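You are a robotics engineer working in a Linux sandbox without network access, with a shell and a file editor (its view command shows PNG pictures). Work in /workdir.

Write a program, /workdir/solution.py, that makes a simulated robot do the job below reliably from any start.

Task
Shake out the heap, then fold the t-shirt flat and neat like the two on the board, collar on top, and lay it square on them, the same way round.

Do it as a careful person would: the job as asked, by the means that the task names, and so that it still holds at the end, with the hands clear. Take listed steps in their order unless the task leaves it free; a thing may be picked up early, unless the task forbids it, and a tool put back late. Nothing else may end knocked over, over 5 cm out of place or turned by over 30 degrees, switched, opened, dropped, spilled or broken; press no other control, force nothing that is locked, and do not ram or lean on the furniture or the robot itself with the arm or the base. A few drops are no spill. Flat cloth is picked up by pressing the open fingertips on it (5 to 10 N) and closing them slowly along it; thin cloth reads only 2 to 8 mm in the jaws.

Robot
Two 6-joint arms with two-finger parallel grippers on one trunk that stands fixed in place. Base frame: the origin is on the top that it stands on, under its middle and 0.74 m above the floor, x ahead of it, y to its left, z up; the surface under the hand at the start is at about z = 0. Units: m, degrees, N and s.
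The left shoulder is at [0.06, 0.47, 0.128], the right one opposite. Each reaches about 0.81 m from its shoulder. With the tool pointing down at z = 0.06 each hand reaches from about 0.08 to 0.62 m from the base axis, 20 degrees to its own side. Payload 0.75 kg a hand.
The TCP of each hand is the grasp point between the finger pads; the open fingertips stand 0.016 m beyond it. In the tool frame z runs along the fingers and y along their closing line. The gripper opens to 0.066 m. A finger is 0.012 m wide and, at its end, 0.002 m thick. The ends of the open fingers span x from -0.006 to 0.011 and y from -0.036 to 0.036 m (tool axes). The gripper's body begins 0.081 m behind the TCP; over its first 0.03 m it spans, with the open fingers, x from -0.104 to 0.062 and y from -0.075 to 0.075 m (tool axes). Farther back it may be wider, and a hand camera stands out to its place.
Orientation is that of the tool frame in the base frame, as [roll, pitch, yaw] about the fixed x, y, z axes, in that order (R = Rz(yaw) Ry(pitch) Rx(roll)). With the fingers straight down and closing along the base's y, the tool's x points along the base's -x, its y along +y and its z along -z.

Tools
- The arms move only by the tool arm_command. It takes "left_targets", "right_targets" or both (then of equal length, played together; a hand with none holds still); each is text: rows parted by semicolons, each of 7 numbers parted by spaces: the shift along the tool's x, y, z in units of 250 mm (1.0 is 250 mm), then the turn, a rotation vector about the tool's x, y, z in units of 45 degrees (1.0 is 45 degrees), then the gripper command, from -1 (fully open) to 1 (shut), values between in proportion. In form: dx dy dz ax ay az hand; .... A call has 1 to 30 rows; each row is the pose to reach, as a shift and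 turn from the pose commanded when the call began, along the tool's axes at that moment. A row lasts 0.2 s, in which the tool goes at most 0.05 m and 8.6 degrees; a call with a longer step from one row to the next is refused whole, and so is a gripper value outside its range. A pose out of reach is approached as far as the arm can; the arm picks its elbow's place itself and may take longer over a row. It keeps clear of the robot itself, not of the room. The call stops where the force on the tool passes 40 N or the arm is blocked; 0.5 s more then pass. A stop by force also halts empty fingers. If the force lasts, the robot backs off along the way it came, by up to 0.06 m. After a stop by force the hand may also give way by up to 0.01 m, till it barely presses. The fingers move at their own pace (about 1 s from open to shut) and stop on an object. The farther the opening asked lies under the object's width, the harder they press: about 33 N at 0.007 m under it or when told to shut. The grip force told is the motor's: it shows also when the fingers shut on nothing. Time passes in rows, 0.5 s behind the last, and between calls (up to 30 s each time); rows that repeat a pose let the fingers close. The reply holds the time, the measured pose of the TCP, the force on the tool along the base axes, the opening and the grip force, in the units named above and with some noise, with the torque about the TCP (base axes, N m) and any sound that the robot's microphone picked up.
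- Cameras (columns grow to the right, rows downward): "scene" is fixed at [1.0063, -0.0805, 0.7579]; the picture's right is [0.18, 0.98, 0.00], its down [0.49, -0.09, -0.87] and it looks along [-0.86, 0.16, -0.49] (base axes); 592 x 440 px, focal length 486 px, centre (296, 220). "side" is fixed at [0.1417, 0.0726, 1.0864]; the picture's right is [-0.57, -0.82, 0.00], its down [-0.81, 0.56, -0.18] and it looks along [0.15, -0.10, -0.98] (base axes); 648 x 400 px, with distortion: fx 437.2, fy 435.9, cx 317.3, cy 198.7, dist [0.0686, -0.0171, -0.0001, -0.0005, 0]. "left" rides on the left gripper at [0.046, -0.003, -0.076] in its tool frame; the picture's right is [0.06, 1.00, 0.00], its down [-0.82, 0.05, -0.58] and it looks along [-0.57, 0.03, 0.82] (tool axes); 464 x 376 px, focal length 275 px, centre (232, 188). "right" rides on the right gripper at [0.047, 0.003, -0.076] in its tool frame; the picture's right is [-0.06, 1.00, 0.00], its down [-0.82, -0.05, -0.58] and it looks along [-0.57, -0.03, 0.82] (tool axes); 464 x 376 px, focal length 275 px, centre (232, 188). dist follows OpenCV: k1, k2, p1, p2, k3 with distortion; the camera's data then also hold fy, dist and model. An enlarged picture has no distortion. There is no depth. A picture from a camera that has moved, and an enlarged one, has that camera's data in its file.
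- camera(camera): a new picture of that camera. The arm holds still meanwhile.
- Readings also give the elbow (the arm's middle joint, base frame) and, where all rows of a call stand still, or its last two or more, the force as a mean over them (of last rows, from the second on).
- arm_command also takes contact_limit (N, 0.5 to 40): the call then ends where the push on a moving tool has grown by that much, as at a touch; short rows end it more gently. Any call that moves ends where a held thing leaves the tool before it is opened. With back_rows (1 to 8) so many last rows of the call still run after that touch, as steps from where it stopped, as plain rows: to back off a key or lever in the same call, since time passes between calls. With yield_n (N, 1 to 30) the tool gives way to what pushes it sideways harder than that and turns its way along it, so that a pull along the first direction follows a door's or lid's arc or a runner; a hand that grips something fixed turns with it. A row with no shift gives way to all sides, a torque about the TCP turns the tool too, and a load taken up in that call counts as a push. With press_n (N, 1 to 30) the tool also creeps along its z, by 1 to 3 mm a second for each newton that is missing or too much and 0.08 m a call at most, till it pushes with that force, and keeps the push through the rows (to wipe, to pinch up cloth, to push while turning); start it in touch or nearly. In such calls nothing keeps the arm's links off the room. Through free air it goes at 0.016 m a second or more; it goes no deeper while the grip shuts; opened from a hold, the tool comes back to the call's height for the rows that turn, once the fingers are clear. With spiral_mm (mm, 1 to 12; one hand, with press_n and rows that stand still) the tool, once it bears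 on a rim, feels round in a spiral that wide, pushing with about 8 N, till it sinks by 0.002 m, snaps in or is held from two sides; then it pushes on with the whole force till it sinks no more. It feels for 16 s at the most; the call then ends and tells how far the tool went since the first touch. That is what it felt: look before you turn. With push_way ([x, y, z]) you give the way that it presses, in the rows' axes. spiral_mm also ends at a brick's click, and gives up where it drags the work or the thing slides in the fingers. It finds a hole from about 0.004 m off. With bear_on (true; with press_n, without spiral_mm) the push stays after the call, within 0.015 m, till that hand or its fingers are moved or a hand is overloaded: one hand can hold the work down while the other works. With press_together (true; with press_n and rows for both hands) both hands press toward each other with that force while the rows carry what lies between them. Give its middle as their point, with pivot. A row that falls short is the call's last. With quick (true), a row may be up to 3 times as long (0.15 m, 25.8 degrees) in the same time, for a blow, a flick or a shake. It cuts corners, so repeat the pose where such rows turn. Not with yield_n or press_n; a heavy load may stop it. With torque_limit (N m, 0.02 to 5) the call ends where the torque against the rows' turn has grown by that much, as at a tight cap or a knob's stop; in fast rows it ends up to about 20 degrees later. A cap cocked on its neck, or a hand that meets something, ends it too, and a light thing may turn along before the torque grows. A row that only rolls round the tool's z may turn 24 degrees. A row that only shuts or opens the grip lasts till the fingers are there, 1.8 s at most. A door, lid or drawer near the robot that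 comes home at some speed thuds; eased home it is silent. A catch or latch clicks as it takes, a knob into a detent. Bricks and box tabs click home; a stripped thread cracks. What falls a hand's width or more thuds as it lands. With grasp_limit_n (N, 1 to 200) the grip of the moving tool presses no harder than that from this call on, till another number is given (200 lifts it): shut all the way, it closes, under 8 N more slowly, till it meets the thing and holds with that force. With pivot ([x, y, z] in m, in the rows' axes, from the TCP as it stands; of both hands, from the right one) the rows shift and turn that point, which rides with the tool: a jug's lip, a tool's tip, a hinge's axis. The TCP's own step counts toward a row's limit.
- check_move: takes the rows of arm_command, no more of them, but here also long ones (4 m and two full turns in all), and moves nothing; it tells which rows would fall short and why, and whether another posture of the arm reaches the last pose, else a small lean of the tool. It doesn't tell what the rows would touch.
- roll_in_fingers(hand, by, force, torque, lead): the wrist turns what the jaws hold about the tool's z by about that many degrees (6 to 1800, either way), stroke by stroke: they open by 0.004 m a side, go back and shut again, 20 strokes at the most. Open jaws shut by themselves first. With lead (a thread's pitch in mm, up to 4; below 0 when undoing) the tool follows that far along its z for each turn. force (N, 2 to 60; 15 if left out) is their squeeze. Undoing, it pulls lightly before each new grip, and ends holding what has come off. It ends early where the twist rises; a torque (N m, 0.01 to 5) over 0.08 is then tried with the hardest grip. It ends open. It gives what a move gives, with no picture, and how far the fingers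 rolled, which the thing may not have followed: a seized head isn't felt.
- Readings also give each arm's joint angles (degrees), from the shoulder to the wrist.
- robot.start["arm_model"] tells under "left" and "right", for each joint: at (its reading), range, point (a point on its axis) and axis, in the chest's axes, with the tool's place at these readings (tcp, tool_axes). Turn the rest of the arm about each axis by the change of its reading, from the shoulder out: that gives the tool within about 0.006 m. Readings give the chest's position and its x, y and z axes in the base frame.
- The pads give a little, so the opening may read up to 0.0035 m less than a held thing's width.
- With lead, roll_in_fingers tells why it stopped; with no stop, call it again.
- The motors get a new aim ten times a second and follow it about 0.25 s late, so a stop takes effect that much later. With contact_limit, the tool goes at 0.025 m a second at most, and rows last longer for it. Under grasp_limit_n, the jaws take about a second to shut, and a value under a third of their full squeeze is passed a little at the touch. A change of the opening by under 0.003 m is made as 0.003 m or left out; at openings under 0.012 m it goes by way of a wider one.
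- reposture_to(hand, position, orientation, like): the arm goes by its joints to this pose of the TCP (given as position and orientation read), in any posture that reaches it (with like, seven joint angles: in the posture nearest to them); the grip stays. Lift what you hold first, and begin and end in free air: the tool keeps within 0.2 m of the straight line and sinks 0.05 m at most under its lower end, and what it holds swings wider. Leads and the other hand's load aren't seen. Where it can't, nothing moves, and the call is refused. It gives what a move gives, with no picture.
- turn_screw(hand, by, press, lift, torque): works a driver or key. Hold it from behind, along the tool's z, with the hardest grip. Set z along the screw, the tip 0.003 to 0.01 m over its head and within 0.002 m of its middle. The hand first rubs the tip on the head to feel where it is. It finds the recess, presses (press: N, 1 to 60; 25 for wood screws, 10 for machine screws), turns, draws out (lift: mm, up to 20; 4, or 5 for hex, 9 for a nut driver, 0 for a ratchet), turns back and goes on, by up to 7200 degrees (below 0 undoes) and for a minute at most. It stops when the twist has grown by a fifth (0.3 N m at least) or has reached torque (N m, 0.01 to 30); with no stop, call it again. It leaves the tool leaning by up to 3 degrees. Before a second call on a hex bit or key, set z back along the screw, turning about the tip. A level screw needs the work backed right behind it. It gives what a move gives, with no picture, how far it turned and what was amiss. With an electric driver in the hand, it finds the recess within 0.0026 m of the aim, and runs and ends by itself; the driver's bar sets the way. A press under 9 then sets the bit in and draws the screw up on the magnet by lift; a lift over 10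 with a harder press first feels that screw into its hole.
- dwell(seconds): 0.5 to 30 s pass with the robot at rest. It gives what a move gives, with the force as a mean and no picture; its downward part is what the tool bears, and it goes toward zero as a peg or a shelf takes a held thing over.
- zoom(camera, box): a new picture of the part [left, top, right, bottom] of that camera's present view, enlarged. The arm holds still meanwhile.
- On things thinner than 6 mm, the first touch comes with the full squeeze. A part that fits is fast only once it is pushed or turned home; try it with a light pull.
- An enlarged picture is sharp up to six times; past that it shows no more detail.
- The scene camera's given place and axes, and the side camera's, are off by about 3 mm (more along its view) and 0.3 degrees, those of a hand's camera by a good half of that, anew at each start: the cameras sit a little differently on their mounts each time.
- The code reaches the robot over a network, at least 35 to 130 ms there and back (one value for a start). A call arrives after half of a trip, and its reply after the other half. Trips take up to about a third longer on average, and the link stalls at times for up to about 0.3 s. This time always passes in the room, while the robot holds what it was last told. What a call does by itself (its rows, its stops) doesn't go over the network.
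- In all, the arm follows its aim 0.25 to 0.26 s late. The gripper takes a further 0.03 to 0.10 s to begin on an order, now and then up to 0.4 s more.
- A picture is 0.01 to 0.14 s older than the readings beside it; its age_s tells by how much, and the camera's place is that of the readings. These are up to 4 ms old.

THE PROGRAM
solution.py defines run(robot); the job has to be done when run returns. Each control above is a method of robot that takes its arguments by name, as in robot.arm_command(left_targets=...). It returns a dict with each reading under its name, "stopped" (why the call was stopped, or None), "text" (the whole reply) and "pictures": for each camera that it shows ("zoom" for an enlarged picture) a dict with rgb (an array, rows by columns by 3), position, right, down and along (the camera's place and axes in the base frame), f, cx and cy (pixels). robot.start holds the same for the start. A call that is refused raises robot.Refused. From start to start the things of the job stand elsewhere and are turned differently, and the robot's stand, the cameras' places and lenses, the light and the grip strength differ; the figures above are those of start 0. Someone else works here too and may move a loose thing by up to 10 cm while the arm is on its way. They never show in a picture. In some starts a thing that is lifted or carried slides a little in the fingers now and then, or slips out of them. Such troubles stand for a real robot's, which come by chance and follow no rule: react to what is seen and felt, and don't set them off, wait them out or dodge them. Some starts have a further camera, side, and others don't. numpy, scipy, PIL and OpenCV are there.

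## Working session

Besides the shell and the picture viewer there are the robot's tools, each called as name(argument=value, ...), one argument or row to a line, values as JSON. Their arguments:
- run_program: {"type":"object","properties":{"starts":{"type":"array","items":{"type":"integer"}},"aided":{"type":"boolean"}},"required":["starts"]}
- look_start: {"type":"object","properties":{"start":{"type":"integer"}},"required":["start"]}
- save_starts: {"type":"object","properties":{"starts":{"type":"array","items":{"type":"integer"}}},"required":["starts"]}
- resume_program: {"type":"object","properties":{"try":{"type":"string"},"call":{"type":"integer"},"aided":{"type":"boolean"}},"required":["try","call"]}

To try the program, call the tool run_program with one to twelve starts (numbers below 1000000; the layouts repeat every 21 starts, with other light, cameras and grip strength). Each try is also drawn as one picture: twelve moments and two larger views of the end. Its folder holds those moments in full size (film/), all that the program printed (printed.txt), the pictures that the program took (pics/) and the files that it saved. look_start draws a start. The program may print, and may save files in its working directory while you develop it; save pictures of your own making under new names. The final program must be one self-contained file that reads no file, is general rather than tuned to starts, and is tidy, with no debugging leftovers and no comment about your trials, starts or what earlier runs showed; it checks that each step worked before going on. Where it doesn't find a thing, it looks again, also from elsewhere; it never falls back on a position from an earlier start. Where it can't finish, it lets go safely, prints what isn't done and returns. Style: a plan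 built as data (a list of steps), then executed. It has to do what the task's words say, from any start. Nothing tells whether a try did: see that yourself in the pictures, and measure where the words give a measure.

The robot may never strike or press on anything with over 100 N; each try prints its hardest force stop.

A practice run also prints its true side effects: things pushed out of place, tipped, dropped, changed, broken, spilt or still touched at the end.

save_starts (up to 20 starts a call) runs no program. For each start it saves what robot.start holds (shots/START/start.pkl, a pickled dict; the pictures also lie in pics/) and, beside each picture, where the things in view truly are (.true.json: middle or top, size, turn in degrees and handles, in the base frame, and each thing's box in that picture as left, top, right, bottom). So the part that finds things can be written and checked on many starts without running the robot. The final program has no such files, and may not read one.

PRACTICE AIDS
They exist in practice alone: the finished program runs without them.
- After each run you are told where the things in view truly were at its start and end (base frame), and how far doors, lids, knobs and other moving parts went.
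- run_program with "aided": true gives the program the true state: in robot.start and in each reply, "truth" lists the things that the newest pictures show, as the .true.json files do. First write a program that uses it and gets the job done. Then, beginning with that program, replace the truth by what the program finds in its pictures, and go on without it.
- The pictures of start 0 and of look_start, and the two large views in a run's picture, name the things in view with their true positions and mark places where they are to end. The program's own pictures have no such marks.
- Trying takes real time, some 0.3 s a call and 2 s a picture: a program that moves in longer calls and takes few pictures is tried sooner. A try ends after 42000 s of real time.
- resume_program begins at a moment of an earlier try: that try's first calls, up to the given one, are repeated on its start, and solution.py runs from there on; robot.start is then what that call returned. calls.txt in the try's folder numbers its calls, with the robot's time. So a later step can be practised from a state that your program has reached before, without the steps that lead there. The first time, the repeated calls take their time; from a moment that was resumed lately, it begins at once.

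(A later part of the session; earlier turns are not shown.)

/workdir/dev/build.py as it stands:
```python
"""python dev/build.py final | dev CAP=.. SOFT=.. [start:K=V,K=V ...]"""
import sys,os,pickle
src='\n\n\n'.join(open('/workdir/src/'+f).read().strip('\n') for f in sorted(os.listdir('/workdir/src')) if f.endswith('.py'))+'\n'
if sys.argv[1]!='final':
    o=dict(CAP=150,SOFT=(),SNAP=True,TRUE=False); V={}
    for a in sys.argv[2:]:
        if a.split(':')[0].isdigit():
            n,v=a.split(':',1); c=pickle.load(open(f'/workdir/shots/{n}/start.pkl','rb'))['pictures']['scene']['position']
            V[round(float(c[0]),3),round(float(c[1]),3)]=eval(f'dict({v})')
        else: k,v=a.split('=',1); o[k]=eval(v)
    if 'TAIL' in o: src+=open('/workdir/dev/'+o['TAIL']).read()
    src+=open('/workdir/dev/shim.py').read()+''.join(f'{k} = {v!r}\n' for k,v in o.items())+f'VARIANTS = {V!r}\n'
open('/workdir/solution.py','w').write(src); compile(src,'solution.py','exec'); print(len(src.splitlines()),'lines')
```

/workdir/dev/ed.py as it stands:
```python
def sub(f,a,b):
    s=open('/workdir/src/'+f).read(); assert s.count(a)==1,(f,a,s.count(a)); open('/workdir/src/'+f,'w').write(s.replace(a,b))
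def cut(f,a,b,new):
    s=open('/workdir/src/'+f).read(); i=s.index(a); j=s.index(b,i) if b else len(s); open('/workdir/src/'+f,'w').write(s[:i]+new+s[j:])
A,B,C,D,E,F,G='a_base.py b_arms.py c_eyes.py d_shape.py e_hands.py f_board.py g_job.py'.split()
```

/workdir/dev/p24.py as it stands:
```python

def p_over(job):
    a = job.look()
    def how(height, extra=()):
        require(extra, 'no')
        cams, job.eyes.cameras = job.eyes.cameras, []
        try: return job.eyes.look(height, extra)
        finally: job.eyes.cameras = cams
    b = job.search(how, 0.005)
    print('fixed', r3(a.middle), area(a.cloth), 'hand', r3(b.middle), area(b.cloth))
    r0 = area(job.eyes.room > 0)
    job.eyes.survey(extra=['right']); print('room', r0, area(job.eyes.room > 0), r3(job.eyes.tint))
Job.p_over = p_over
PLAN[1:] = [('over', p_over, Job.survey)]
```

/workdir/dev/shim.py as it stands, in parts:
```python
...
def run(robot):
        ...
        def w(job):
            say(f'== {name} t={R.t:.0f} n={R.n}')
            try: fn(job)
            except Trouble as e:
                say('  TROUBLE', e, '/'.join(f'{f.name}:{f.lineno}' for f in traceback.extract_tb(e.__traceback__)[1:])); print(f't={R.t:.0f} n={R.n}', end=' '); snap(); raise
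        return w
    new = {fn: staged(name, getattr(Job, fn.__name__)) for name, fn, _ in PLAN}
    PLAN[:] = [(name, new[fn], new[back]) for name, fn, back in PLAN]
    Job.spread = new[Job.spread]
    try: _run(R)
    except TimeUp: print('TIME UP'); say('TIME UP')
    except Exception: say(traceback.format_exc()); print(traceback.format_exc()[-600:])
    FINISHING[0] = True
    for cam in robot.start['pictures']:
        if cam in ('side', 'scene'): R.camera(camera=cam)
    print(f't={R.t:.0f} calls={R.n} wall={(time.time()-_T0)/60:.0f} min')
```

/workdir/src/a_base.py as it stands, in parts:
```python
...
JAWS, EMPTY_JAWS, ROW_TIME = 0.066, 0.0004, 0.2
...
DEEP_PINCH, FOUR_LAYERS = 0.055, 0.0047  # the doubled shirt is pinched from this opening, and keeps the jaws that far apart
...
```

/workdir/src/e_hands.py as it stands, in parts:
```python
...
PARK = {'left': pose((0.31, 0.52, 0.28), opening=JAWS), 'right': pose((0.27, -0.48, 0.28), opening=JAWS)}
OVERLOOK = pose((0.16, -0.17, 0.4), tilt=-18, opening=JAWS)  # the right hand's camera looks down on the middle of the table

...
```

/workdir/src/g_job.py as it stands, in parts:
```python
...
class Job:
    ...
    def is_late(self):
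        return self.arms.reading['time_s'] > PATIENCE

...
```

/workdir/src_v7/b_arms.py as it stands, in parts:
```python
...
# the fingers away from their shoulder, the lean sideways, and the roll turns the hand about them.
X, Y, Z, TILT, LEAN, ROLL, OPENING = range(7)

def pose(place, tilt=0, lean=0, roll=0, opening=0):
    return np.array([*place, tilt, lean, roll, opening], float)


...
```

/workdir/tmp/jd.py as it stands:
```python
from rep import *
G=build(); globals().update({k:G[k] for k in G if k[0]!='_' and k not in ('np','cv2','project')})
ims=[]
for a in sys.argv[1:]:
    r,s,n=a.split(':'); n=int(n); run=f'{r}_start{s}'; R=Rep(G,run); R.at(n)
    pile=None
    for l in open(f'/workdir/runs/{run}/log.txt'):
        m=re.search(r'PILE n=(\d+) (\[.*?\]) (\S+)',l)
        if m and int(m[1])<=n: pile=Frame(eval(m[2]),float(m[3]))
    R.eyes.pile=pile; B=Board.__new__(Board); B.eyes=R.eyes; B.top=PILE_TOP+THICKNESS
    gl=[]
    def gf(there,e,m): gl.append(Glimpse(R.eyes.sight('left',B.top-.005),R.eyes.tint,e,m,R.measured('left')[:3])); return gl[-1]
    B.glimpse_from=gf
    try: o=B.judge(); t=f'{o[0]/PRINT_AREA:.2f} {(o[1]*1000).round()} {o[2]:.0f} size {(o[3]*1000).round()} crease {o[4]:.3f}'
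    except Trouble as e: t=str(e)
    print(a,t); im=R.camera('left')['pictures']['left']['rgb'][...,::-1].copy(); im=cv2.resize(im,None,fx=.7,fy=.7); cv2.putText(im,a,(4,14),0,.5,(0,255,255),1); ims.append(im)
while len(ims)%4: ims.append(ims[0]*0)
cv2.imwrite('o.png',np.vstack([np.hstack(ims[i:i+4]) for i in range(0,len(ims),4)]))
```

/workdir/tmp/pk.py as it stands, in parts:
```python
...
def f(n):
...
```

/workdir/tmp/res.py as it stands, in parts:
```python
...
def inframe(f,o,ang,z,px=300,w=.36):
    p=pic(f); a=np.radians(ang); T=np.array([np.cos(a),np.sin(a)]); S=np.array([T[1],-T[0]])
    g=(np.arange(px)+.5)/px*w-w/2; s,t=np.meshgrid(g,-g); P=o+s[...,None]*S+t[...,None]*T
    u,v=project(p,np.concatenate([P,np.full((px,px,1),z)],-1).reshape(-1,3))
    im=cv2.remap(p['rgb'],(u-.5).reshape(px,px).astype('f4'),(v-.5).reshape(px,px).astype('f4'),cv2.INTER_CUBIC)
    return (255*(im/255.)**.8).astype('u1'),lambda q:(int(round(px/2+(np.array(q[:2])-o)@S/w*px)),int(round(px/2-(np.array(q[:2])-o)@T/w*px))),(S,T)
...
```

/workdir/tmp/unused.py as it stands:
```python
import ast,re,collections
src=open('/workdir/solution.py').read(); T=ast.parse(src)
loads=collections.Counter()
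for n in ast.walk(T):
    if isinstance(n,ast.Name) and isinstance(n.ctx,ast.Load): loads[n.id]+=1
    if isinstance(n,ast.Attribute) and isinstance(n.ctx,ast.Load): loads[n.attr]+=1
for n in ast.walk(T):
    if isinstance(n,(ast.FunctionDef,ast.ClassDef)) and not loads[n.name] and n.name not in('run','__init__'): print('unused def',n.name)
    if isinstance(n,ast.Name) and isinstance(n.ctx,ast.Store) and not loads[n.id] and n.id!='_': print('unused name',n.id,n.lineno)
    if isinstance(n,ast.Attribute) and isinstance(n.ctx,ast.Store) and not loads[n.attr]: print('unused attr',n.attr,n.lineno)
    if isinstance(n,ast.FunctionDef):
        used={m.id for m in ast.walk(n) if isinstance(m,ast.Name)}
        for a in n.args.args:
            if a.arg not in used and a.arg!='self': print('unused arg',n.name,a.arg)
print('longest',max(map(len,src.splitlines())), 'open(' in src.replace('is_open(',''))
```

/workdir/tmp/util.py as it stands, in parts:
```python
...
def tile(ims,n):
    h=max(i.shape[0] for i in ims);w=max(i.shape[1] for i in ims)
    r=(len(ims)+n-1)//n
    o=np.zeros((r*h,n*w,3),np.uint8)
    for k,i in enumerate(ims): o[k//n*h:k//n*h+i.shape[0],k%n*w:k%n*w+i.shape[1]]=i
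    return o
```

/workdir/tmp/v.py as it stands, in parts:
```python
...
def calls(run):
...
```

```bash
cd /workdir; python - <<'E'
G={}; exec(open('/workdir/solution.py').read(),G)
import numpy as np, itertools
res=[]
for x,y,z,t,r in itertools.product((.1,.16,.22),(-.3,-.24,-.18,-.12),(.3,.35,.4),range(-20,41,5),(0,-90,90,-150,150)):
    P=G['pose']((x,y,z),tilt=t,roll=r,opening=.066)
    if G['clearance']('right',P[None],[])[0]<.02: continue
    A=G['tool_axes']('right',P[None])[0]; eye=P[:3]-.016*A[:,2]+A@(.047,0,-.076)
    pic=dict(position=eye,along=A@(-.57,0,.82),down=A@(-.82,0,-.58),right=A@(0,1,0),f=275,cx=232,cy=188)
    pts=G['raised'](G['lattice'](.2,.28,.04)+(.1,-.08),0); u,v=G['project'](pic,pts)
    ok=(u>0)&(u<464)&(v>0)&(v<376)&((v<125)|(abs(u-232)<90))
    res.append((round(ok.mean(),2),x,y,z,t,r))
print(sorted(res)[::-1][:10])
E
```

```text
[(np.float64(0.82), 0.16, -0.3, 0.4, 20, -90), (np.float64(0.81), 0.16, -0.24, 0.4, 40, -150), (np.float64(0.81), 0.16, -0.3, 0.4, 25, -90), (np.float64(0.79), 0.22, -0.24, 0.4, 15, -90), (np.float64(0.79), 0.22, -0.3, 0.4, 20, -90), (np.float64(0.79), 0.22, -0.3, 0.4, 15, -90), (np.float64(0.79), 0.16, -0.18, 0.4, 35, -150), (np.float64(0.79), 0.16, -0.24, 0.4, 35, -150), (np.float64(0.79), 0.16, -0.3, 0.4, 30, -90), (np.float64(0.79), 0.16, -0.3, 0.4, 30, -150)]
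```

```bash
cd /workdir; PYTHONPATH=dev python - <<'E'
from ed import *
sub(E,"OVERLOOK = pose((0.16, -0.17, 0.4), tilt=-18, opening=JAWS)","OVERLOOK = pose((0.16, -0.3, 0.4), tilt=20, roll=-90, opening=JAWS)")
sub(B,"X, Y, Z, TILT, LEAN, ROLL, OPENING = range(7)","Z, TILT, LEAN, ROLL, OPENING = range(2, 7)")
E
sed -i 's/^    Job.spread = new\[Job.spread\]/    Job.spread = new.get(Job.spread)/' dev/shim.py; python dev/build.py dev CAP=8 "TAIL='p24.py'" SNAP=False
```

```text
1707 lines
```

run_program(
  starts=[3],
  aided=true,
)

```text
start 3: the program ran to its end; ended at 7 s after 13 calls; force stops 0; side effects: none; picture: runs/025_start3/film.png
truly, at the start (base frame, m): junior t-shirt middle [0.027, -0.199, 0.035], its own corners (two of the hem, then the upper outer ends) [[-0.033, -0.253, 0.002], [0.008, -0.186, 0.001], [0.109, -0.256, 0.001], [-0.067, -0.19, 0.003]], the middle of its top edge [0.13, -0.172, 0.002], 17% lying open; shirt tub middle [0.436, -0.32, 0.045], turned 59.0 degrees
truly, at the end (base frame, m): junior t-shirt middle [0.027, -0.199, 0.035], its own corners (two of the hem, then the upper outer ends) [[-0.033, -0.253, 0.002], [0.008, -0.186, 0.001], [0.109, -0.256, 0.001], [-0.067, -0.19, 0.003]], the middle of its top edge [0.13, -0.172, 0.002], 17% lying open; shirt tub middle [0.436, -0.32, 0.045], turned 59.0 degrees
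variant {}
0 s: look the table over
1 s: over
fixed [0.021, -0.202] 0.028925000000000003 hand [0.055, -0.204] 0.02689375
room 0.50566875 0.6569812500000001 [0.421, -0.277, -0.142]
Done.
t=7 calls=13 wall=1 min
```

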